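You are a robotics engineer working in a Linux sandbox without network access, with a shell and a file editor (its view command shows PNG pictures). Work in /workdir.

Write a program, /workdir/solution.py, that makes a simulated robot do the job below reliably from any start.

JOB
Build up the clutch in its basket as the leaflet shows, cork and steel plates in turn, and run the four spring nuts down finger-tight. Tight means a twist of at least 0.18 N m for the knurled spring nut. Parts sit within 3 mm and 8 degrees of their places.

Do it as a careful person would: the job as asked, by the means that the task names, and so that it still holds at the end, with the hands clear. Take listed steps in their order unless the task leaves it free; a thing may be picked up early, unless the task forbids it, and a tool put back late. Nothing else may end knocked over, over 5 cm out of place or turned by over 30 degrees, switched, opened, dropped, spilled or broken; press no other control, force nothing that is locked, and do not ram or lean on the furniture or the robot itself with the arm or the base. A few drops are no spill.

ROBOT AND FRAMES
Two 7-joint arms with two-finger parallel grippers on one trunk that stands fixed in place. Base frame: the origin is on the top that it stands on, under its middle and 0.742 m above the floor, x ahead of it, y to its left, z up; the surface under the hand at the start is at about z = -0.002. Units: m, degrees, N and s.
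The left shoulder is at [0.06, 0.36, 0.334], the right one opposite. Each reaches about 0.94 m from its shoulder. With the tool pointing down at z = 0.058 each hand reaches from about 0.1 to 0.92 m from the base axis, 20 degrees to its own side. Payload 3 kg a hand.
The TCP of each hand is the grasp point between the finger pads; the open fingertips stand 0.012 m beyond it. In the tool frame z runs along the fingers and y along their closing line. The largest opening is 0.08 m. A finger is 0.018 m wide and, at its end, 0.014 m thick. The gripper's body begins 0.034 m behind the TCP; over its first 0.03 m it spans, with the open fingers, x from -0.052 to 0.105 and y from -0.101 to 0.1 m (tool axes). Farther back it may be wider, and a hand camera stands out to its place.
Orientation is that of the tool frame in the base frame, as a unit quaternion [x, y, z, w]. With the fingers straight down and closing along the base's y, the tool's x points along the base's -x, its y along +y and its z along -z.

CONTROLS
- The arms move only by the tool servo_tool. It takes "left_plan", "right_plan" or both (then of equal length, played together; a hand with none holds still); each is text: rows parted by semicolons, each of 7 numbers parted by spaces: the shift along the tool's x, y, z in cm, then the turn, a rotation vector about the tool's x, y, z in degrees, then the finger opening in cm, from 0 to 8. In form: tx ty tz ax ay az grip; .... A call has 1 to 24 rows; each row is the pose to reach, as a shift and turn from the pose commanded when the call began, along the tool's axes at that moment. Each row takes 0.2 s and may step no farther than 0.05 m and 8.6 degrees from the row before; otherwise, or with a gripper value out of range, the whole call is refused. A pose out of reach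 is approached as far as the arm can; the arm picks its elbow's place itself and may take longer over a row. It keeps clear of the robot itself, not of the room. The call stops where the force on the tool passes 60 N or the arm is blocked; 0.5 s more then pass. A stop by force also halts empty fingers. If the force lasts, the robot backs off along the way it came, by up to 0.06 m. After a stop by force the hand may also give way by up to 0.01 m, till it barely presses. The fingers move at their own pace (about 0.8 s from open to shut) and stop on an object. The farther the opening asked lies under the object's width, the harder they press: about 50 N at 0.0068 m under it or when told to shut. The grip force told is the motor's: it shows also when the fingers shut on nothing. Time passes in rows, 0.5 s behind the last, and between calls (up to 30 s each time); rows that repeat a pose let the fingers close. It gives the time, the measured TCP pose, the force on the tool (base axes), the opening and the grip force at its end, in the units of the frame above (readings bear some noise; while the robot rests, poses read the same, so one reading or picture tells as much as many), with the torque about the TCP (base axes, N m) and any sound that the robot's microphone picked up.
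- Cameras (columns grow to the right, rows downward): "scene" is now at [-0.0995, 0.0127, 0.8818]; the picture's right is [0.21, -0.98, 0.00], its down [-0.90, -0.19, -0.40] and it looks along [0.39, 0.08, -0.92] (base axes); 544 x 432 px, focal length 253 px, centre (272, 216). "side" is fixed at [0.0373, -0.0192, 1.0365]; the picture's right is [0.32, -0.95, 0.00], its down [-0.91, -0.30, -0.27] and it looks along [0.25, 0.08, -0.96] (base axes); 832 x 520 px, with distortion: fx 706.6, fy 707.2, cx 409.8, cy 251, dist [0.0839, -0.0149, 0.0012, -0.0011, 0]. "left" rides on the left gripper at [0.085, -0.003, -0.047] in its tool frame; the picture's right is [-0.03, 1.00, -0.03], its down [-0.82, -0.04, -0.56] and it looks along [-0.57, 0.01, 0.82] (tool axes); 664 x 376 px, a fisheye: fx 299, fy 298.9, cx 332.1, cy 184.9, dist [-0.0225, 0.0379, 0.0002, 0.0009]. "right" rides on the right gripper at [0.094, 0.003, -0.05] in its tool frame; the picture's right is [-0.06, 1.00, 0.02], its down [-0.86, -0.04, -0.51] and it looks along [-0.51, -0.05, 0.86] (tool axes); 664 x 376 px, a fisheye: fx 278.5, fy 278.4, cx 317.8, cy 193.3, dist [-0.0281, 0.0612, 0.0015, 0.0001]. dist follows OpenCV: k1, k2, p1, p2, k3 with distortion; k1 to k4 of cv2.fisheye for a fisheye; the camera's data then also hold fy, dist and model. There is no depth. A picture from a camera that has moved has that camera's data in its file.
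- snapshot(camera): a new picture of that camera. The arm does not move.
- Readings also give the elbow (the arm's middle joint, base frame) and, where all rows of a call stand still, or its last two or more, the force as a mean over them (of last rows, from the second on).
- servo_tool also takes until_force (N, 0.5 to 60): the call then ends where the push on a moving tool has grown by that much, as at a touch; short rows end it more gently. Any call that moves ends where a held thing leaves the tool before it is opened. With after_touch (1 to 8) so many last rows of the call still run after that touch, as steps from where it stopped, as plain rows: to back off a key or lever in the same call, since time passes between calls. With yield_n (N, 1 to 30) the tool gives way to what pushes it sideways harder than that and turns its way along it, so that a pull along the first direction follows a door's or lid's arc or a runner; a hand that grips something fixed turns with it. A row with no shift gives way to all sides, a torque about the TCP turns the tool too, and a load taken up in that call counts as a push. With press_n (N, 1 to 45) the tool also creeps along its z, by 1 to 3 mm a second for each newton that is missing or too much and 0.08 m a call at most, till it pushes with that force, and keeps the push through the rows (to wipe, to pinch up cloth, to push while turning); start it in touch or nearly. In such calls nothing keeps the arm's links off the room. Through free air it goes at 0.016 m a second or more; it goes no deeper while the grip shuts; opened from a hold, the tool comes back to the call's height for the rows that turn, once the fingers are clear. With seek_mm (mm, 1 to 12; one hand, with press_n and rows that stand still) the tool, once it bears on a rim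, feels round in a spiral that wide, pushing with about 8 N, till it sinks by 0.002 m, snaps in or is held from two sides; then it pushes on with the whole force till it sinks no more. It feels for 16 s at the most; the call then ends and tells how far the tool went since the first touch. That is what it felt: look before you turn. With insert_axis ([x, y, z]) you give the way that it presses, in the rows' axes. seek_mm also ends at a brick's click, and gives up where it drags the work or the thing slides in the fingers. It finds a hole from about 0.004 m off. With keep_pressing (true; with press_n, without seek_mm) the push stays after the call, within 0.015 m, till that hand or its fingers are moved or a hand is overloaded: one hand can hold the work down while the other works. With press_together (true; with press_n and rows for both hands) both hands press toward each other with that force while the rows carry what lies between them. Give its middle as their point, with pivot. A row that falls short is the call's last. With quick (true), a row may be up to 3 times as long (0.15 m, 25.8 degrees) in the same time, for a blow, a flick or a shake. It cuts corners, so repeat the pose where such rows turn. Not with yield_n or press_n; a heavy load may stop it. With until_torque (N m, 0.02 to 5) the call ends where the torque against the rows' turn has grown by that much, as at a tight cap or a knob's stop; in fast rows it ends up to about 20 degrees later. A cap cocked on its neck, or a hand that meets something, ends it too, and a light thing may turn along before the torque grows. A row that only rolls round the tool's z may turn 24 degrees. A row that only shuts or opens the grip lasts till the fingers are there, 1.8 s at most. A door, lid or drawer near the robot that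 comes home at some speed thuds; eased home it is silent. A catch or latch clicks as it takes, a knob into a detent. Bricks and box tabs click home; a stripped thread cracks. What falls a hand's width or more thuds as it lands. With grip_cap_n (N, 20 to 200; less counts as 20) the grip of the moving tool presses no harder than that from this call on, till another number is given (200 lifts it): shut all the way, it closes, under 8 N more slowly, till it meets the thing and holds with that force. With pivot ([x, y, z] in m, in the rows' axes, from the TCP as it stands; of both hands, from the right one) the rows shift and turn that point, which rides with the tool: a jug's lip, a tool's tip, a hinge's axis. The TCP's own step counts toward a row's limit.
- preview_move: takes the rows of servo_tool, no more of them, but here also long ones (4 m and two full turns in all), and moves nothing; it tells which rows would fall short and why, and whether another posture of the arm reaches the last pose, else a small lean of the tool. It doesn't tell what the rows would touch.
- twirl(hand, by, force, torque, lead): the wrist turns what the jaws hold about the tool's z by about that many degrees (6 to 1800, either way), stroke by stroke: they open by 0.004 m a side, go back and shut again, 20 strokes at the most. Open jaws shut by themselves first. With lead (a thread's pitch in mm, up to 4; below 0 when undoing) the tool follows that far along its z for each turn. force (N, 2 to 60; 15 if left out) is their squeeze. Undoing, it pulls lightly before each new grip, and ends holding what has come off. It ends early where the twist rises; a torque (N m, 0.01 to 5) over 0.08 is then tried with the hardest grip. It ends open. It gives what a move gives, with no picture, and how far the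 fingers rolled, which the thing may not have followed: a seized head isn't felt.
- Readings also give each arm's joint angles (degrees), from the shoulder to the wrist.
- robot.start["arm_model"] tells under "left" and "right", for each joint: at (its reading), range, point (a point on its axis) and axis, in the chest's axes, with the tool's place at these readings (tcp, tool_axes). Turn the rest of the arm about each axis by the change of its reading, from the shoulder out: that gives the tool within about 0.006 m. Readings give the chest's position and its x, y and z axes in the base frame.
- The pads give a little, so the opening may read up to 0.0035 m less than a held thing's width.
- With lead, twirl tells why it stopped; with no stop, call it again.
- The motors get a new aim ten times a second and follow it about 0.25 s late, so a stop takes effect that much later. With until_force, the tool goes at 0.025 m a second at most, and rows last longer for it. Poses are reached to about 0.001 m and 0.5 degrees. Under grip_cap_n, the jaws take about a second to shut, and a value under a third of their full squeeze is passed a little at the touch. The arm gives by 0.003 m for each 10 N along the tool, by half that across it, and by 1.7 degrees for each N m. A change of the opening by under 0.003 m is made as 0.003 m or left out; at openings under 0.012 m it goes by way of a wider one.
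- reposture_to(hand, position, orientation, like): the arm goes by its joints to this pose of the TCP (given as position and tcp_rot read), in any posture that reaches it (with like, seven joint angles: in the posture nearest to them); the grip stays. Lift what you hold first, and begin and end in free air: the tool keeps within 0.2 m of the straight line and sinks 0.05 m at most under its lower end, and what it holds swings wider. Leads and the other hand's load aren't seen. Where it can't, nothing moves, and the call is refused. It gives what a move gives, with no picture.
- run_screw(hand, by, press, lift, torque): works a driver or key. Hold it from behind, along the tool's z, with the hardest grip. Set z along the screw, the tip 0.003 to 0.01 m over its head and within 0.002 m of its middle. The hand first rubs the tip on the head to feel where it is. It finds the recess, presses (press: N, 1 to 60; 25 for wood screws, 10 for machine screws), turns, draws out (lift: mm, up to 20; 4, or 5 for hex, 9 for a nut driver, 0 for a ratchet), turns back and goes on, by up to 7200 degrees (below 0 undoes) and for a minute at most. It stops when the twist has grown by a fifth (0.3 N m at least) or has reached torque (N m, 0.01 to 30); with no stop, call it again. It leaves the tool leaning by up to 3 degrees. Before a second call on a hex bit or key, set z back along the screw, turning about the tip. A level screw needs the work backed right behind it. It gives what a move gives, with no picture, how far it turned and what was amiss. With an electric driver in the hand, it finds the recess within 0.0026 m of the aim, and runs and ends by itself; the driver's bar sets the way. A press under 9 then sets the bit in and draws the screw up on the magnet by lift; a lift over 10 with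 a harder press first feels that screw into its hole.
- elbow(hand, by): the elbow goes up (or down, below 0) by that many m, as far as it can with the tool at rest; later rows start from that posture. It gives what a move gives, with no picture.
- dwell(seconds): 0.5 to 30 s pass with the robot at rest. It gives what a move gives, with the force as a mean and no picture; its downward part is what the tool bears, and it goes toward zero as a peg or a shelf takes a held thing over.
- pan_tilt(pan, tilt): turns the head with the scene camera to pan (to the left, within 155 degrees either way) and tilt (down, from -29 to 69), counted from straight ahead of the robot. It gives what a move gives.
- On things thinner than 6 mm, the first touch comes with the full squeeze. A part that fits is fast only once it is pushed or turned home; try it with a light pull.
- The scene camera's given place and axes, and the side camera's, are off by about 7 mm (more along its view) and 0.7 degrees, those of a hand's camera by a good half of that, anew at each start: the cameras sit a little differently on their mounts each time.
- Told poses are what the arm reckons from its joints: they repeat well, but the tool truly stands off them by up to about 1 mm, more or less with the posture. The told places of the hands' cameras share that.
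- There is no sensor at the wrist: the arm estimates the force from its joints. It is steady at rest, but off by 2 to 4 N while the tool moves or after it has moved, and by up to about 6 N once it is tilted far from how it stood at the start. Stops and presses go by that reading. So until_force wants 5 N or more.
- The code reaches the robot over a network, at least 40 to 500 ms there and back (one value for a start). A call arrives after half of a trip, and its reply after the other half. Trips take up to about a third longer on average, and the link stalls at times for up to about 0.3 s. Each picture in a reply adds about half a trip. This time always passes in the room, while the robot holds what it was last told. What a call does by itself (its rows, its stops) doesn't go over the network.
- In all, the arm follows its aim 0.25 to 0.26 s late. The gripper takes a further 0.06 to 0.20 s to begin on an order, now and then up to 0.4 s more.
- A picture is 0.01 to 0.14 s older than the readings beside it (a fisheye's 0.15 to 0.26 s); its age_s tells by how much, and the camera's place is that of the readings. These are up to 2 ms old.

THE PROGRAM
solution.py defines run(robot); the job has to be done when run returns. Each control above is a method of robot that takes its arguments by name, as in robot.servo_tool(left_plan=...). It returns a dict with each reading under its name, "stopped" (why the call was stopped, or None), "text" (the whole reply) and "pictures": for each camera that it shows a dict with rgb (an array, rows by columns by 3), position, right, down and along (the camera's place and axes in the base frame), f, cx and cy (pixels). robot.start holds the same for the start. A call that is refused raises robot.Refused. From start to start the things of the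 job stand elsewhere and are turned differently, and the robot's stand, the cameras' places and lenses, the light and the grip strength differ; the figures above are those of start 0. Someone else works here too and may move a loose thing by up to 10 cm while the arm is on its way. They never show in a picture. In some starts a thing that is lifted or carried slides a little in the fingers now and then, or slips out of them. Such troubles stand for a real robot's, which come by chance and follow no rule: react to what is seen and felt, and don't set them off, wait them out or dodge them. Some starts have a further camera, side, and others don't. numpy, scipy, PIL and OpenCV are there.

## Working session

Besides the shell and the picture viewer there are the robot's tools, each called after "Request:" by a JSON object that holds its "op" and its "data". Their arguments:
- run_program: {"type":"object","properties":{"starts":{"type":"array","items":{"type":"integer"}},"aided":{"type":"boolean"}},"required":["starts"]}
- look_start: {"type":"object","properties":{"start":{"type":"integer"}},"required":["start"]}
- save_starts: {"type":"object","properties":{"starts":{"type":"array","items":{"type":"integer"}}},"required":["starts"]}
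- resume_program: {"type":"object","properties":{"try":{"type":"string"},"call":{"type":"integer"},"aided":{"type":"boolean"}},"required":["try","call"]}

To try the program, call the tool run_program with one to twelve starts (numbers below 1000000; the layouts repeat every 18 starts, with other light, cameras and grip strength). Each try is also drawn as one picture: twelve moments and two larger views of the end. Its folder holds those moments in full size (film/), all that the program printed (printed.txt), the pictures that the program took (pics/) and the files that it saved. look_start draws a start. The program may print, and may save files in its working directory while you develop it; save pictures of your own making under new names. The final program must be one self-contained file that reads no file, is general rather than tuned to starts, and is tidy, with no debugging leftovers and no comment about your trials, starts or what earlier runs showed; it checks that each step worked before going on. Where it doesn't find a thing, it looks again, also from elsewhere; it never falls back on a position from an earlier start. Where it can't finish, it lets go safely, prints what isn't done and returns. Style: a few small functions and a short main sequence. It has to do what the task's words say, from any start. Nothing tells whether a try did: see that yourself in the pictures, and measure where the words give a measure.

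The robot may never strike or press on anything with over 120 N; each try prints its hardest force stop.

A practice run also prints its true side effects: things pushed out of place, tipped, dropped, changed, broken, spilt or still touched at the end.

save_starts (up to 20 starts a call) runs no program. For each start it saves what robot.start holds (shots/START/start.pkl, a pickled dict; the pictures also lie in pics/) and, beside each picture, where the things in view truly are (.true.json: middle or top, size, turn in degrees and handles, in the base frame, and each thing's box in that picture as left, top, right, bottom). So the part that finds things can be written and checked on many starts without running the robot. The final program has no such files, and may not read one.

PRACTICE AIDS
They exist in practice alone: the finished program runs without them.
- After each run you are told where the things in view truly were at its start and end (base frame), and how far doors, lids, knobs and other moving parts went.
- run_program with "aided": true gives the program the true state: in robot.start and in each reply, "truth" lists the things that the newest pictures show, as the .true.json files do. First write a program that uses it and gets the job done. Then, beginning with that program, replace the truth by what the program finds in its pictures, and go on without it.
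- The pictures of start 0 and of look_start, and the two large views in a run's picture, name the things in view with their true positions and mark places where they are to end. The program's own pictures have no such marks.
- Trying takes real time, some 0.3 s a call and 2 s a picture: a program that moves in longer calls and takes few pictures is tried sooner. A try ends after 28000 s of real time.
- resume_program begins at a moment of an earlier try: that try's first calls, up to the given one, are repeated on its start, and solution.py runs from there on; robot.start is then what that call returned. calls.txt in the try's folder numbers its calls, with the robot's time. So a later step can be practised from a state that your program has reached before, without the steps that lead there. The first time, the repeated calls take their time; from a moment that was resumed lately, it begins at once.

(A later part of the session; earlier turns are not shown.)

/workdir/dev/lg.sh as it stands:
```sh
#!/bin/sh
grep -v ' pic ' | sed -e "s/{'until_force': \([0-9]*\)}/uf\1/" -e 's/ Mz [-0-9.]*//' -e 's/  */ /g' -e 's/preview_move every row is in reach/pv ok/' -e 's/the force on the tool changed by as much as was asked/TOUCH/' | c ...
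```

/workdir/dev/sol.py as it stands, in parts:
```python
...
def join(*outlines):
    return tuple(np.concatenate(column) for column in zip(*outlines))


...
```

Request:
{"op": "run_program", "data": {"starts": [242,243,244,245,246,247,248,249,250,251,252,253]}}

```text
start 242: the program ran to its end; ended at 2137 s after 1021 calls; force stops 0; side effects: none; picture: runs/052_start242/film.png
truly, at the start (base frame, m): cork-lined plate middle [0.278, 0.178, 0.018], turned -83.0 degrees; toothed steel plate middle [0.242, -0.292, 0.017], turned -95.0 degrees; cork-lined plate middle [0.307, 0.337, 0.018], turned -97.0 degrees; toothed steel plate middle [0.376, -0.285, 0.017], turned -99.0 degrees; cork-lined plate middle [0.438, 0.316, 0.018], turned -103.0 degrees; pressure plate middle [0.455, 0.167, 0.025], turned -102.0 degrees; brass thrust button middle [0.462, -0.097, 0.008], turned -25.0 degrees; clutch spring middle [0.469, -0.247, 0.008], turned 116.0 degrees; clutch spring middle [0.337, -0.379, 0.008], turned -15.0 degrees; clutch spring middle [0.391, 0.018, 0.008], turned -106.0 degrees; clutch spring middle [0.379, 0.055, 0.008], turned 46.0 degrees; knurled spring nut middle [0.372, -0.059, 0.003], turned -32.0 degrees; knurled spring nut middle [0.318, -0.21, 0.003], turned -110.0 degrees; knurled spring nut middle [0.166, 0.102, 0.003], turned 30.0 degrees; knurled spring nut middle [0.201, 0.023, 0.003], turned -5.0 degrees; clutch pack leaflet middle [0.602, -0.018, 0.12], turned -100.0 degrees
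truly, at the end (base frame, m): cork-lined plate middle [0.28, 0.023, 0.027], turned -7.0 degrees; toothed steel plate middle [0.281, 0.023, 0.03], turned -158.0 degrees; cork-lined plate middle [0.28, 0.023, 0.033], turned -97.0 degrees; toothed steel plate middle [0.28, 0.024, 0.035], turned 23.0 degrees; cork-lined plate middle [0.28, 0.023, 0.038], turned -52.0 degrees; pressure plate middle [0.28, 0.023, 0.048], turned -98.0 degrees; brass thrust button middle [0.28, 0.023, 0.056], turned -168.0 degrees; clutch spring middle [0.276, -0.005, 0.054], turned -162.0 degrees; clutch spring middle [0.284, 0.052, 0.054], turned -38.0 degrees; clutch spring middle [0.31, 0.019, 0.054], turned -175.0 degrees; clutch spring middle [0.251, 0.026, 0.054], turned 68.0 degrees; knurled spring nut middle [0.309, 0.02, 0.071], turned -165.0 degrees; knurled spring nut middle [0.283, 0.053, 0.071], turned 8.0 degrees; knurled spring nut middle [0.276, -0.006, 0.071], turned -143.0 degrees; knurled spring nut middle [0.251, 0.027, 0.071], turned -103.0 degrees

start 243: the program ran to its end; ended at 2067 s after 1005 calls; force stops 0; side effects: none; picture: runs/052_start243/film.png
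truly, at the start (base frame, m): cork-lined plate middle [0.31, 0.205, 0.02], turned -83.0 degrees; toothed steel plate middle [0.294, -0.287, 0.02], turned -88.0 degrees; cork-lined plate middle [0.289, 0.335, 0.02], turned -97.0 degrees; toothed steel plate middle [0.445, -0.294, 0.02], turned -92.0 degrees; cork-lined plate middle [0.442, 0.339, 0.02], turned -85.0 degrees; pressure plate middle [0.446, 0.191, 0.027], turned -90.0 degrees; brass thrust button middle [0.224, -0.113, 0.01], turned 33.0 degrees; clutch spring middle [0.474, 0.052, 0.01], turned 160.0 degrees; clutch spring middle [0.257, -0.035, 0.01], turned -63.0 degrees; clutch spring middle [0.175, -0.187, 0.01], turned 97.0 degrees; clutch spring middle [0.2, -0.009, 0.01], turned 127.0 degrees; knurled spring nut middle [0.169, -0.056, 0.005], turned -5.0 degrees; knurled spring nut middle [0.429, -0.114, 0.02], turned 123.0 degrees; knurled spring nut middle [0.53, -0.205, 0.005], turned -106.0 degrees; knurled spring nut middle [0.171, -0.151, 0.005], turned 1.0 degrees; clutch pack leaflet middle [0.631, 0.018, 0.124], turned -91.0 degrees
truly, at the end (base frame, m): cork-lined plate middle [0.305, 0.025, 0.028], turned 133.0 degrees; toothed steel plate middle [0.305, 0.025, 0.031], turned -151.0 degrees; cork-lined plate middle [0.305, 0.024, 0.033], turned -137.0 degrees; toothed steel plate middle [0.304, 0.025, 0.036], turned -61.0 degrees; cork-lined plate middle [0.304, 0.024, 0.038], turned -46.0 degrees; pressure plate middle [0.305, 0.024, 0.048], turned -91.0 degrees; brass thrust button middle [0.305, 0.024, 0.055], turned -13.0 degrees; clutch spring middle [0.303, -0.003, 0.054], turned -141.0 degrees; clutch spring middle [0.277, 0.025, 0.054], turned -5.0 degrees; clutch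 spring middle [0.305, 0.052, 0.054], turned 127.0 degrees; clutch spring middle [0.332, 0.024, 0.054], turned 51.0 degrees; knurled spring nut middle [0.277, 0.025, 0.069], turned -161.0 degrees; knurled spring nut middle [0.332, 0.024, 0.069], turned -116.0 degrees; knurled spring nut middle [0.305, 0.053, 0.069], turned 24.0 degrees; knurled spring nut middle [0.304, -0.003, 0.069], turned 131.0 degrees

start 244: the program ran to its end; ended at 2092 s after 991 calls; force stops 0; side effects: none; picture: runs/052_start244/film.png
truly, at the start (base frame, m): cork-lined plate middle [0.256, 0.254, 0.012], turned -100.0 degrees; toothed steel plate middle [0.3, -0.236, 0.011], turned -85.0 degrees; cork-lined plate middle [0.238, 0.393, 0.012], turned -82.0 degrees; toothed steel plate middle [0.431, -0.229, 0.011], turned -100.0 degrees; cork-lined plate middle [0.394, 0.412, 0.012], turned -81.0 degrees; pressure plate middle [0.425, 0.254, 0.019], turned -77.0 degrees; brass thrust button middle [0.22, -0.172, 0.002], turned -25.0 degrees; clutch spring middle [0.455, 0.123, 0.002], turned 142.0 degrees; clutch spring middle [0.159, 0.057, 0.002], turned -138.0 degrees; clutch spring middle [0.334, -0.333, 0.002], turned 50.0 degrees; clutch spring middle [0.347, -0.07, 0.018], turned 107.0 degrees; knurled spring nut middle [0.155, 0.231, -0.003], turned 82.0 degrees; knurled spring nut middle [0.192, -0.084, -0.003], turned -177.0 degrees; knurled spring nut middle [0.38, 0.037, -0.003], turned -102.0 degrees; knurled spring nut middle [0.302, 0.001, -0.003], turned 76.0 degrees; clutch pack leaflet middle [0.609, 0.103, 0.122], turned -85.0 degrees
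truly, at the end (base frame, m): cork-lined plate middle [0.284, 0.076, 0.022], turned 140.0 degrees; toothed steel plate middle [0.284, 0.076, 0.024], turned -145.0 degrees; cork-lined plate middle [0.284, 0.076, 0.027], turned -85.0 degrees; toothed steel plate middle [0.283, 0.076, 0.029], turned -55.0 degrees; cork-lined plate middle [0.283, 0.077, 0.032], turned 139.0 degrees; pressure plate middle [0.283, 0.076, 0.042], turned 95.0 degrees; brass thrust button middle [0.283, 0.076, 0.05], turned -110.0 degrees; clutch spring middle [0.281, 0.106, 0.048], turned 72.0 degrees; clutch spring middle [0.313, 0.079, 0.048], turned -103.0 degrees; clutch spring middle [0.286, 0.047, 0.048], turned 9.0 degrees; clutch spring middle [0.254, 0.074, 0.048], turned 66.0 degrees; knurled spring nut middle [0.286, 0.047, 0.065], turned 102.0 degrees; knurled spring nut middle [0.281, 0.106, 0.065], turned -21.0 degrees; knurled spring nut middle [0.254, 0.074, 0.065], turned -72.0 degrees; knurled spring nut middle [0.313, 0.079, 0.065], turned 117.0 degrees

start 245: the program ran to its end; ended at 1905 s after 1011 calls; force stops 0; side effects: none; picture: runs/052_start245/film.png
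truly, at the start (base frame, m): cork-lined plate middle [0.245, 0.264, 0.02], turned -87.0 degrees; toothed steel plate middle [0.276, -0.233, 0.019], turned -92.0 degrees; cork-lined plate middle [0.232, 0.401, 0.02], turned -72.0 degrees; toothed steel plate middle [0.42, -0.23, 0.019], turned -88.0 degrees; cork-lined plate middle [0.386, 0.381, 0.02], turned -77.0 degrees; pressure plate middle [0.382, 0.246, 0.026], turned -79.0 degrees; brass thrust button middle [0.493, -0.206, 0.009], turned -20.0 degrees; clutch spring middle [0.271, -0.114, 0.024], turned 152.0 degrees; clutch spring middle [0.231, 0.003, 0.009], turned 67.0 degrees; clutch spring middle [0.163, -0.001, 0.009], turned -70.0 degrees; clutch spring middle [0.383, 0.164, 0.009], turned -168.0 degrees; knurled spring nut middle [0.272, -0.147, 0.005], turned -74.0 degrees; knurled spring nut middle [0.409, -0.068, 0.019], turned -1.0 degrees; knurled spring nut middle [0.176, -0.1, 0.005], turned 157.0 degrees; knurled spring nut middle [0.351, 0.013, 0.005], turned -84.0 degrees; clutch pack leaflet middle [0.604, 0.105, 0.141], turned -89.0 degrees
truly, at the end (base frame, m): cork-lined plate middle [0.27, 0.078, 0.027], turned -178.0 degrees; toothed steel plate middle [0.271, 0.077, 0.03], turned -148.0 degrees; cork-lined plate middle [0.27, 0.077, 0.037], turned 1.0 degrees; toothed steel plate middle [0.271, 0.078, 0.035], turned -149.0 degrees; cork-lined plate middle [0.271, 0.078, 0.032], turned -133.0 degrees; pressure plate middle [0.27, 0.077, 0.047], turned -178.0 degrees; brass thrust button middle [0.269, 0.077, 0.054], turned -78.0 degrees; clutch spring middle [0.272, 0.05, 0.053], turned 152.0 degrees; clutch spring middle [0.298, 0.079, 0.053], turned 82.0 degrees; clutch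 spring middle [0.243, 0.077, 0.053], turned -70.0 degrees; clutch spring middle [0.27, 0.105, 0.053], turned -78.0 degrees; knurled spring nut middle [0.271, 0.05, 0.068], turned -105.0 degrees; knurled spring nut middle [0.27, 0.105, 0.068], turned -60.0 degrees; knurled spring nut middle [0.243, 0.076, 0.068], turned 30.0 degrees; knurled spring nut middle [0.298, 0.078, 0.068], turned -90.0 degrees

start 246: the program ran to its end; ended at 1716 s after 936 calls; force stops 1, the hardest at 60 N; side effects: none; picture: runs/052_start246/film.png
truly, at the start (base frame, m): cork-lined plate middle [0.271, 0.201, 0.019], turned -92.0 degrees; toothed steel plate middle [0.273, -0.274, 0.018], turned -75.0 degrees; cork-lined plate middle [0.312, 0.352, 0.019], turned -103.0 degrees; toothed steel plate middle [0.433, -0.28, 0.018], turned -90.0 degrees; cork-lined plate middle [0.438, 0.347, 0.019], turned -90.0 degrees; pressure plate middle [0.433, 0.199, 0.026], turned -86.0 degrees; brass thrust button middle [0.32, -0.118, 0.025], turned -131.0 degrees; clutch spring middle [0.193, 0.023, 0.009], turned -37.0 degrees; clutch spring middle [0.413, -0.114, 0.025], turned -99.0 degrees; clutch spring middle [0.226, 0.1, 0.006], turned 53.0 degrees; clutch spring middle [0.259, -0.041, 0.009], turned 168.0 degrees; knurled spring nut middle [0.445, -0.047, 0.004], turned -13.0 degrees; knurled spring nut middle [0.282, 0.11, 0.004], turned -9.0 degrees; knurled spring nut middle [0.433, -0.359, 0.004], turned -113.0 degrees; knurled spring nut middle [0.204, -0.044, 0.004], turned -114.0 degrees; clutch pack leaflet middle [0.614, -0.001, 0.126], turned -90.0 degrees
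truly, at the end (base frame, m): cork-lined plate middle [0.296, 0.033, 0.029], turned -136.0 degrees; toothed steel plate middle [0.295, 0.033, 0.031], turned -121.0 degrees; cork-lined plate middle [0.295, 0.033, 0.034], turned 134.0 degrees; toothed steel plate middle [0.296, 0.033, 0.037], turned -121.0 degrees; cork-lined plate middle [0.296, 0.034, 0.039], turned -135.0 degrees; pressure plate middle [0.295, 0.033, 0.05], turned 179.0 degrees; brass thrust button middle [0.295, 0.033, 0.058], turned -72.0 degrees; clutch spring middle [0.296, 0.063, 0.056], turned 53.0 degrees; clutch spring middle [0.296, 0.004, 0.056], turned -85.0 degrees; clutch spring middle [0.266, 0.033, 0.056], turned 54.0 degrees; clutch spring middle [0.326, 0.033, 0.056], turned 151.0 degrees; knurled spring nut middle [0.296, 0.063, 0.073], turned -136.0 degrees; knurled spring nut middle [0.326, 0.033, 0.073], turned -65.0 degrees; knurled spring nut middle [0.295, 0.003, 0.073], turned 57.0 degrees; knurled spring nut middle [0.266, 0.033, 0.073], turned 3.0 degrees

start 247: the program ran to its end; ended at 1669 s after 853 calls; force stops 0; side effects: none; picture: runs/052_start247/film.png
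truly, at the start (base frame, m): cork-lined plate middle [0.267, 0.249, 0.013], turned -96.0 degrees; toothed steel plate middle [0.252, -0.231, 0.012], turned -109.0 degrees; cork-lined plate middle [0.271, 0.403, 0.013], turned -77.0 degrees; toothed steel plate middle [0.383, -0.229, 0.012], turned -81.0 degrees; cork-lined plate middle [0.414, 0.381, 0.013], turned -95.0 degrees; pressure plate middle [0.397, 0.26, 0.02], turned -106.0 degrees; brass thrust button middle [0.315, -0.152, 0.003], turned 13.0 degrees; clutch spring middle [0.135, -0.041, 0.003], turned 73.0 degrees; clutch spring middle [0.155, 0.032, 0.003], turned -135.0 degrees; clutch spring middle [0.208, -0.006, 0.003], turned -34.0 degrees; clutch spring middle [0.45, 0.073, 0.003], turned 49.0 degrees; knurled spring nut middle [0.274, -0.083, 0.013], turned -101.0 degrees; knurled spring nut middle [0.385, -0.06, 0.013], turned -171.0 degrees; knurled spring nut middle [0.191, 0.053, -0.002], turned -11.0 degrees; knurled spring nut middle [0.433, 0.117, -0.002], turned 62.0 degrees; clutch pack leaflet middle [0.58, 0.078, 0.121], turned -94.0 degrees
truly, at the end (base frame, m): cork-lined plate middle [0.264, 0.084, 0.021], turned -47.0 degrees; toothed steel plate middle [0.264, 0.086, 0.024], turned -62.0 degrees; cork-lined plate middle [0.264, 0.085, 0.027], turned -137.0 degrees; toothed steel plate middle [0.264, 0.084, 0.029], turned -31.0 degrees; cork-lined plate middle [0.263, 0.085, 0.032], turned -47.0 degrees; pressure plate middle [0.263, 0.085, 0.042], turned -92.0 degrees; brass thrust button middle [0.263, 0.085, 0.049], turned 145.0 degrees; clutch spring middle [0.263, 0.056, 0.047], turned 87.0 degrees; clutch spring middle [0.292, 0.083, 0.047], turned 148.0 degrees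; clutch spring middle [0.235, 0.085, 0.047], turned -36.0 degrees; clutch spring middle [0.265, 0.114, 0.047], turned 137.0 degrees; knurled spring nut middle [0.292, 0.084, 0.064], turned -99.0 degrees; knurled spring nut middle [0.264, 0.114, 0.064], turned 108.0 degrees; knurled spring nut middle [0.235, 0.086, 0.064], turned 94.0 degrees; knurled spring nut middle [0.262, 0.056, 0.064], turned 140.0 degrees

start 248: the program ran to its end; ended at 1754 s after 908 calls; force stops 0; side effects: none; picture: runs/052_start248/film.png
truly, at the start (base frame, m): cork-lined plate middle [0.331, 0.3, 0.015], turned -95.0 degrees; toothed steel plate middle [0.294, -0.188, 0.014], turned -105.0 degrees; cork-lined plate middle [0.336, 0.442, 0.015], turned -95.0 degrees; toothed steel plate middle [0.422, -0.195, 0.014], turned -86.0 degrees; cork-lined plate middle [0.478, 0.413, 0.015], turned -81.0 degrees; pressure plate middle [0.478, 0.279, 0.022], turned -100.0 degrees; brass thrust button middle [0.208, 0.201, 0.005], turned 173.0 degrees; clutch spring middle [0.336, -0.055, 0.021], turned 162.0 degrees; clutch spring middle [0.453, 0.045, 0.005], turned 153.0 degrees; clutch spring middle [0.246, -0.26, 0.005], turned -107.0 degrees; clutch spring middle [0.168, -0.035, 0.005], turned -30.0 degrees; knurled spring nut middle [0.414, -0.281, 0.0], turned 174.0 degrees; knurled spring nut middle [0.427, 0.089, 0.0], turned -133.0 degrees; knurled spring nut middle [0.274, 0.066, 0.0], turned 137.0 degrees; knurled spring nut middle [0.515, -0.14, 0.0], turned 120.0 degrees; clutch pack leaflet middle [0.63, 0.105, 0.118], turned -96.0 degrees
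truly, at the end (base frame, m): cork-lined plate middle [0.32, 0.127, 0.025], turned 130.0 degrees; toothed steel plate middle [0.32, 0.127, 0.027], turned -155.0 degrees; cork-lined plate middle [0.32, 0.127, 0.03], turned -50.0 degrees; toothed steel plate middle [0.32, 0.127, 0.032], turned -35.0 degrees; cork-lined plate middle [0.32, 0.127, 0.035], turned -95.0 degrees; pressure plate middle [0.319, 0.127, 0.046], turned 175.0 degrees; brass thrust button middle [0.319, 0.127, 0.054], turned 48.0 degrees; clutch spring middle [0.349, 0.124, 0.052], turned 142.0 degrees; clutch spring middle [0.29, 0.129, 0.052], turned 118.0 degrees; clutch spring middle [0.322, 0.156, 0.052], turned -68.0 degrees; clutch spring middle [0.317, 0.097, 0.052], turned -110.0 degrees; knurled spring nut middle [0.317, 0.097, 0.068], turned 146.0 degrees; knurled spring nut middle [0.349, 0.125, 0.068], turned -114.0 degrees; knurled spring nut middle [0.29, 0.13, 0.068], turned 146.0 degrees; knurled spring nut middle [0.322, 0.157, 0.068], turned -72.0 degrees

start 249: the program ran to its end; ended at 2616 s after 1259 calls; force stops 0; side effects: none; picture: runs/052_start249/film.png
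truly, at the start (base frame, m): cork-lined plate middle [0.273, 0.25, 0.016], turned -92.0 degrees; toothed steel plate middle [0.245, -0.231, 0.015], turned -89.0 degrees; cork-lined plate middle [0.282, 0.394, 0.016], turned -90.0 degrees; toothed steel plate middle [0.376, -0.244, 0.015], turned -100.0 degrees; cork-lined plate middle [0.414, 0.391, 0.016], turned -94.0 degrees; pressure plate middle [0.405, 0.243, 0.023], turned -87.0 degrees; brass thrust button middle [0.29, -0.149, 0.006], turned 131.0 degrees; clutch spring middle [0.293, 0.167, 0.003], turned -167.0 degrees; clutch spring middle [0.343, 0.119, 0.006], turned 33.0 degrees; clutch spring middle [0.144, -0.141, 0.006], turned 4.0 degrees; clutch spring middle [0.488, -0.233, 0.006], turned -55.0 degrees; knurled spring nut middle [0.156, 0.188, 0.001], turned 116.0 degrees; knurled spring nut middle [0.16, -0.025, 0.001], turned -37.0 degrees; knurled spring nut middle [0.284, -0.313, 0.001], turned 79.0 degrees; knurled spring nut middle [0.164, 0.06, 0.001], turned 63.0 degrees; clutch pack leaflet middle [0.586, 0.047, 0.126], turned -94.0 degrees
truly, at the end (base frame, m): cork-lined plate middle [0.269, 0.084, 0.025], turned -48.0 degrees; toothed steel plate middle [0.269, 0.084, 0.028], turned -32.0 degrees; cork-lined plate middle [0.268, 0.084, 0.03], turned 133.0 degrees; toothed steel plate middle [0.269, 0.084, 0.033], turned 118.0 degrees; cork-lined plate middle [0.269, 0.084, 0.036], turned -138.0 degrees; pressure plate middle [0.269, 0.084, 0.046], turned 177.0 degrees; brass thrust button middle [0.268, 0.084, 0.054], turned 83.0 degrees; clutch spring middle [0.299, 0.082, 0.052], turned 31.0 degrees; clutch spring middle [0.24, 0.085, 0.052], turned 1.0 degrees; clutch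 spring middle [0.268, 0.054, 0.052], turned 93.0 degrees; clutch spring middle [0.27, 0.113, 0.052], turned -58.0 degrees; knurled spring nut middle [0.298, 0.082, 0.068], turned 23.0 degrees; knurled spring nut middle [0.267, 0.054, 0.068], turned 122.0 degrees; knurled spring nut middle [0.27, 0.113, 0.068], turned 27.0 degrees; knurled spring nut middle [0.239, 0.085, 0.068], turned 52.0 degrees

start 250: the program ran to its end; ended at 3335 s after 1562 calls; force stops 0; side effects: none; picture: runs/052_start250/film.png
truly, at the start (base frame, m): cork-lined plate middle [0.311, 0.191, 0.015], turned -89.0 degrees; toothed steel plate middle [0.294, -0.279, 0.014], turned -114.0 degrees; cork-lined plate middle [0.309, 0.333, 0.015], turned -107.0 degrees; toothed steel plate middle [0.405, -0.287, 0.014], turned -89.0 degrees; cork-lined plate middle [0.487, 0.343, 0.015], turned -91.0 degrees; pressure plate middle [0.466, 0.171, 0.022], turned -96.0 degrees; brass thrust button middle [0.371, -0.061, 0.005], turned -69.0 degrees; clutch spring middle [0.486, 0.066, 0.005], turned 82.0 degrees; clutch spring middle [0.355, -0.135, 0.02], turned 160.0 degrees; clutch spring middle [0.37, -0.027, 0.005], turned -122.0 degrees; clutch spring middle [0.247, 0.111, 0.005], turned 172.0 degrees; knurled spring nut middle [0.541, -0.215, 0.0], turned 155.0 degrees; knurled spring nut middle [0.298, -0.172, 0.015], turned -40.0 degrees; knurled spring nut middle [0.171, -0.124, 0.0], turned 124.0 degrees; knurled spring nut middle [0.2, 0.079, 0.0], turned -41.0 degrees; clutch pack leaflet middle [0.626, 0.007, 0.12], turned -95.0 degrees
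truly, at the end (base frame, m): cork-lined plate middle [0.313, 0.034, 0.023], turned -50.0 degrees; toothed steel plate middle [0.313, 0.034, 0.026], turned -64.0 degrees; cork-lined plate middle [0.312, 0.034, 0.028], turned -4.0 degrees; toothed steel plate middle [0.312, 0.033, 0.031], turned 176.0 degrees; cork-lined plate middle [0.313, 0.035, 0.033], turned -49.0 degrees; pressure plate middle [0.312, 0.034, 0.043], turned 86.0 degrees; brass thrust button middle [0.312, 0.034, 0.051], turned -29.0 degrees; clutch spring middle [0.315, 0.062, 0.049], turned 153.0 degrees; clutch spring middle [0.31, 0.006, 0.049], turned 171.0 degrees; clutch spring middle [0.284, 0.036, 0.049], turned -172.0 degrees; clutch spring middle [0.34, 0.032, 0.049], turned 165.0 degrees; knurled spring nut middle [0.315, 0.062, 0.065], turned -90.0 degrees; knurled spring nut middle [0.34, 0.032, 0.065], turned -93.0 degrees; knurled spring nut middle [0.31, 0.006, 0.065], turned 74.0 degrees; knurled spring nut middle [0.284, 0.036, 0.065], turned 150.0 degrees

start 251: the program ran to its end; ended at 1966 s after 1077 calls; force stops 0; side effects: none; picture: runs/052_start251/film.png
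truly, at the start (base frame, m): cork-lined plate middle [0.306, 0.24, 0.014], turned -80.0 degrees; toothed steel plate middle [0.267, -0.265, 0.013], turned -89.0 degrees; cork-lined plate middle [0.296, 0.368, 0.014], turned -94.0 degrees; toothed steel plate middle [0.385, -0.276, 0.013], turned -108.0 degrees; cork-lined plate middle [0.457, 0.354, 0.014], turned -88.0 degrees; pressure plate middle [0.435, 0.209, 0.021], turned -96.0 degrees; brass thrust button middle [0.363, 0.005, 0.004], turned -117.0 degrees; clutch spring middle [0.3, -0.182, 0.001], turned 176.0 degrees; clutch spring middle [0.211, 0.011, 0.004], turned 72.0 degrees; clutch spring middle [0.353, 0.08, 0.004], turned -85.0 degrees; clutch spring middle [0.411, 0.021, 0.004], turned -130.0 degrees; knurled spring nut middle [0.407, -0.355, -0.001], turned -167.0 degrees; knurled spring nut middle [0.179, 0.074, -0.001], turned -28.0 degrees; knurled spring nut middle [0.296, -0.038, -0.001], turned -18.0 degrees; knurled spring nut middle [0.229, -0.356, -0.001], turned 55.0 degrees; clutch pack leaflet middle [0.609, 0.038, 0.13], turned -96.0 degrees
truly, at the end (base frame, m): cork-lined plate middle [0.276, 0.049, 0.023], turned 176.0 degrees; toothed steel plate middle [0.277, 0.05, 0.026], turned -123.0 degrees; cork-lined plate middle [0.276, 0.05, 0.028], turned -139.0 degrees; toothed steel plate middle [0.277, 0.05, 0.031], turned -154.0 degrees; cork-lined plate middle [0.277, 0.05, 0.034], turned -139.0 degrees; pressure plate middle [0.277, 0.05, 0.044], turned -94.0 degrees; brass thrust button middle [0.277, 0.05, 0.052], turned -90.0 degrees; clutch spring middle [0.279, 0.079, 0.05], turned -128.0 degrees; clutch spring middle [0.248, 0.052, 0.05], turned 127.0 degrees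; clutch spring middle [0.306, 0.048, 0.05], turned -176.0 degrees; clutch spring middle [0.274, 0.021, 0.05], turned -104.0 degrees; knurled spring nut middle [0.274, 0.021, 0.066], turned 51.0 degrees; knurled spring nut middle [0.305, 0.048, 0.066], turned 153.0 degrees; knurled spring nut middle [0.247, 0.052, 0.066], turned -127.0 degrees; knurled spring nut middle [0.278, 0.079, 0.066], turned 67.0 degrees

start 252: the program ran to its end; ended at 2521 s after 1621 calls; force stops 0; side effects: none; picture: runs/052_start252/film.png
truly, at the start (base frame, m): cork-lined plate middle [0.244, 0.252, 0.019], turned -91.0 degrees; toothed steel plate middle [0.251, -0.239, 0.018], turned -81.0 degrees; cork-lined plate middle [0.251, 0.387, 0.019], turned -85.0 degrees; toothed steel plate middle [0.362, -0.244, 0.018], turned -106.0 degrees; cork-lined plate middle [0.385, 0.37, 0.019], turned -89.0 degrees; pressure plate middle [0.376, 0.251, 0.025], turned -94.0 degrees; brass thrust button middle [0.424, 0.056, 0.008], turned 25.0 degrees; clutch spring middle [0.315, 0.118, 0.008], turned 43.0 degrees; clutch spring middle [0.165, 0.083, 0.008], turned 96.0 degrees; clutch spring middle [0.407, -0.006, 0.008], turned 95.0 degrees; clutch spring middle [0.228, -0.325, 0.008], turned -78.0 degrees; knurled spring nut middle [0.386, 0.147, 0.004], turned 120.0 degrees; knurled spring nut middle [0.131, -0.2, 0.004], turned 5.0 degrees; knurled spring nut middle [0.439, 0.12, 0.004], turned 47.0 degrees; knurled spring nut middle [0.373, -0.075, 0.018], turned -105.0 degrees; clutch pack leaflet middle [0.572, 0.084, 0.138], turned -91.0 degrees
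truly, at the end (base frame, m): cork-lined plate middle [0.247, 0.072, 0.026], turned -136.0 degrees; toothed steel plate middle [0.246, 0.071, 0.029], turned -31.0 degrees; cork-lined plate middle [0.246, 0.072, 0.031], turned -1.0 degrees; toothed steel plate middle [0.246, 0.072, 0.034], turned -61.0 degrees; cork-lined plate middle [0.246, 0.072, 0.036], turned -91.0 degrees; pressure plate middle [0.245, 0.071, 0.046], turned 179.0 degrees; brass thrust button middle [0.245, 0.071, 0.054], turned -6.0 degrees; clutch spring middle [0.274, 0.071, 0.052], turned 103.0 degrees; clutch spring middle [0.218, 0.073, 0.052], turned 141.0 degrees; clutch spring middle [0.246, 0.043, 0.052], turned 34.0 degrees; clutch spring middle [0.168, -0.393, 0.008], turned -73.0 degrees; knurled spring nut middle [0.386, 0.147, 0.004], turned 120.0 degrees; knurled spring nut middle [0.131, -0.2, 0.004], turned 5.0 degrees; knurled spring nut middle [0.439, 0.12, 0.004], turned 47.0 degrees; knurled spring nut middle [0.373, -0.075, 0.018], turned -105.0 degrees
Stopped: the left hand cannot get there. Not done: spring, spring nut, spring nut, spring nut, spring nut.

start 253: the program ran to its end; ended at 2604 s after 1459 calls; force stops 0; side effects: none; picture: runs/052_start253/film.png
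truly, at the start (base frame, m): cork-lined plate middle [0.242, 0.199, 0.019], turned -83.0 degrees; toothed steel plate middle [0.275, -0.298, 0.018], turned -84.0 degrees; cork-lined plate middle [0.243, 0.337, 0.019], turned -96.0 degrees; toothed steel plate middle [0.429, -0.289, 0.018], turned -94.0 degrees; cork-lined plate middle [0.368, 0.335, 0.019], turned -87.0 degrees; pressure plate middle [0.385, 0.188, 0.026], turned -78.0 degrees; brass thrust button middle [0.435, -0.04, 0.009], turned 16.0 degrees; clutch spring middle [0.342, 0.043, 0.009], turned 75.0 degrees; clutch spring middle [0.396, 0.112, 0.009], turned -18.0 degrees; clutch spring middle [0.294, -0.146, 0.024], turned -11.0 degrees; clutch spring middle [0.154, -0.119, 0.009], turned 170.0 degrees; knurled spring nut middle [0.419, -0.019, 0.004], turned 53.0 degrees; knurled spring nut middle [0.331, -0.071, 0.004], turned -32.0 degrees; knurled spring nut middle [0.514, -0.233, 0.004], turned 133.0 degrees; knurled spring nut middle [0.22, -0.074, 0.004], turned 179.0 degrees; clutch pack leaflet middle [0.579, 0.094, 0.122], turned -87.0 degrees
truly, at the end (base frame, m): cork-lined plate middle [0.261, 0.015, 0.027], turned 2.0 degrees; toothed steel plate middle [0.262, 0.015, 0.03], turned 123.0 degrees; cork-lined plate middle [0.261, 0.015, 0.032], turned 47.0 degrees; toothed steel plate middle [0.262, 0.015, 0.035], turned 3.0 degrees; cork-lined plate middle [0.261, 0.015, 0.037], turned 137.0 degrees; pressure plate middle [0.261, 0.016, 0.047], turned -178.0 degrees; brass thrust button middle [0.261, 0.016, 0.055], turned 15.0 degrees; clutch spring middle [0.289, 0.017, 0.053], turned -15.0 degrees; clutch spring middle [0.26, 0.044, 0.053], turned -15.0 degrees; clutch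 spring middle [0.233, 0.015, 0.053], turned -9.0 degrees; clutch spring middle [0.262, -0.013, 0.053], turned 173.0 degrees; knurled spring nut middle [0.26, 0.043, 0.069], turned -165.0 degrees; knurled spring nut middle [0.233, 0.014, 0.069], turned 176.0 degrees; knurled spring nut middle [0.263, -0.013, 0.069], turned -17.0 degrees; knurled spring nut middle [0.289, 0.016, 0.069], turned 44.0 degrees
```

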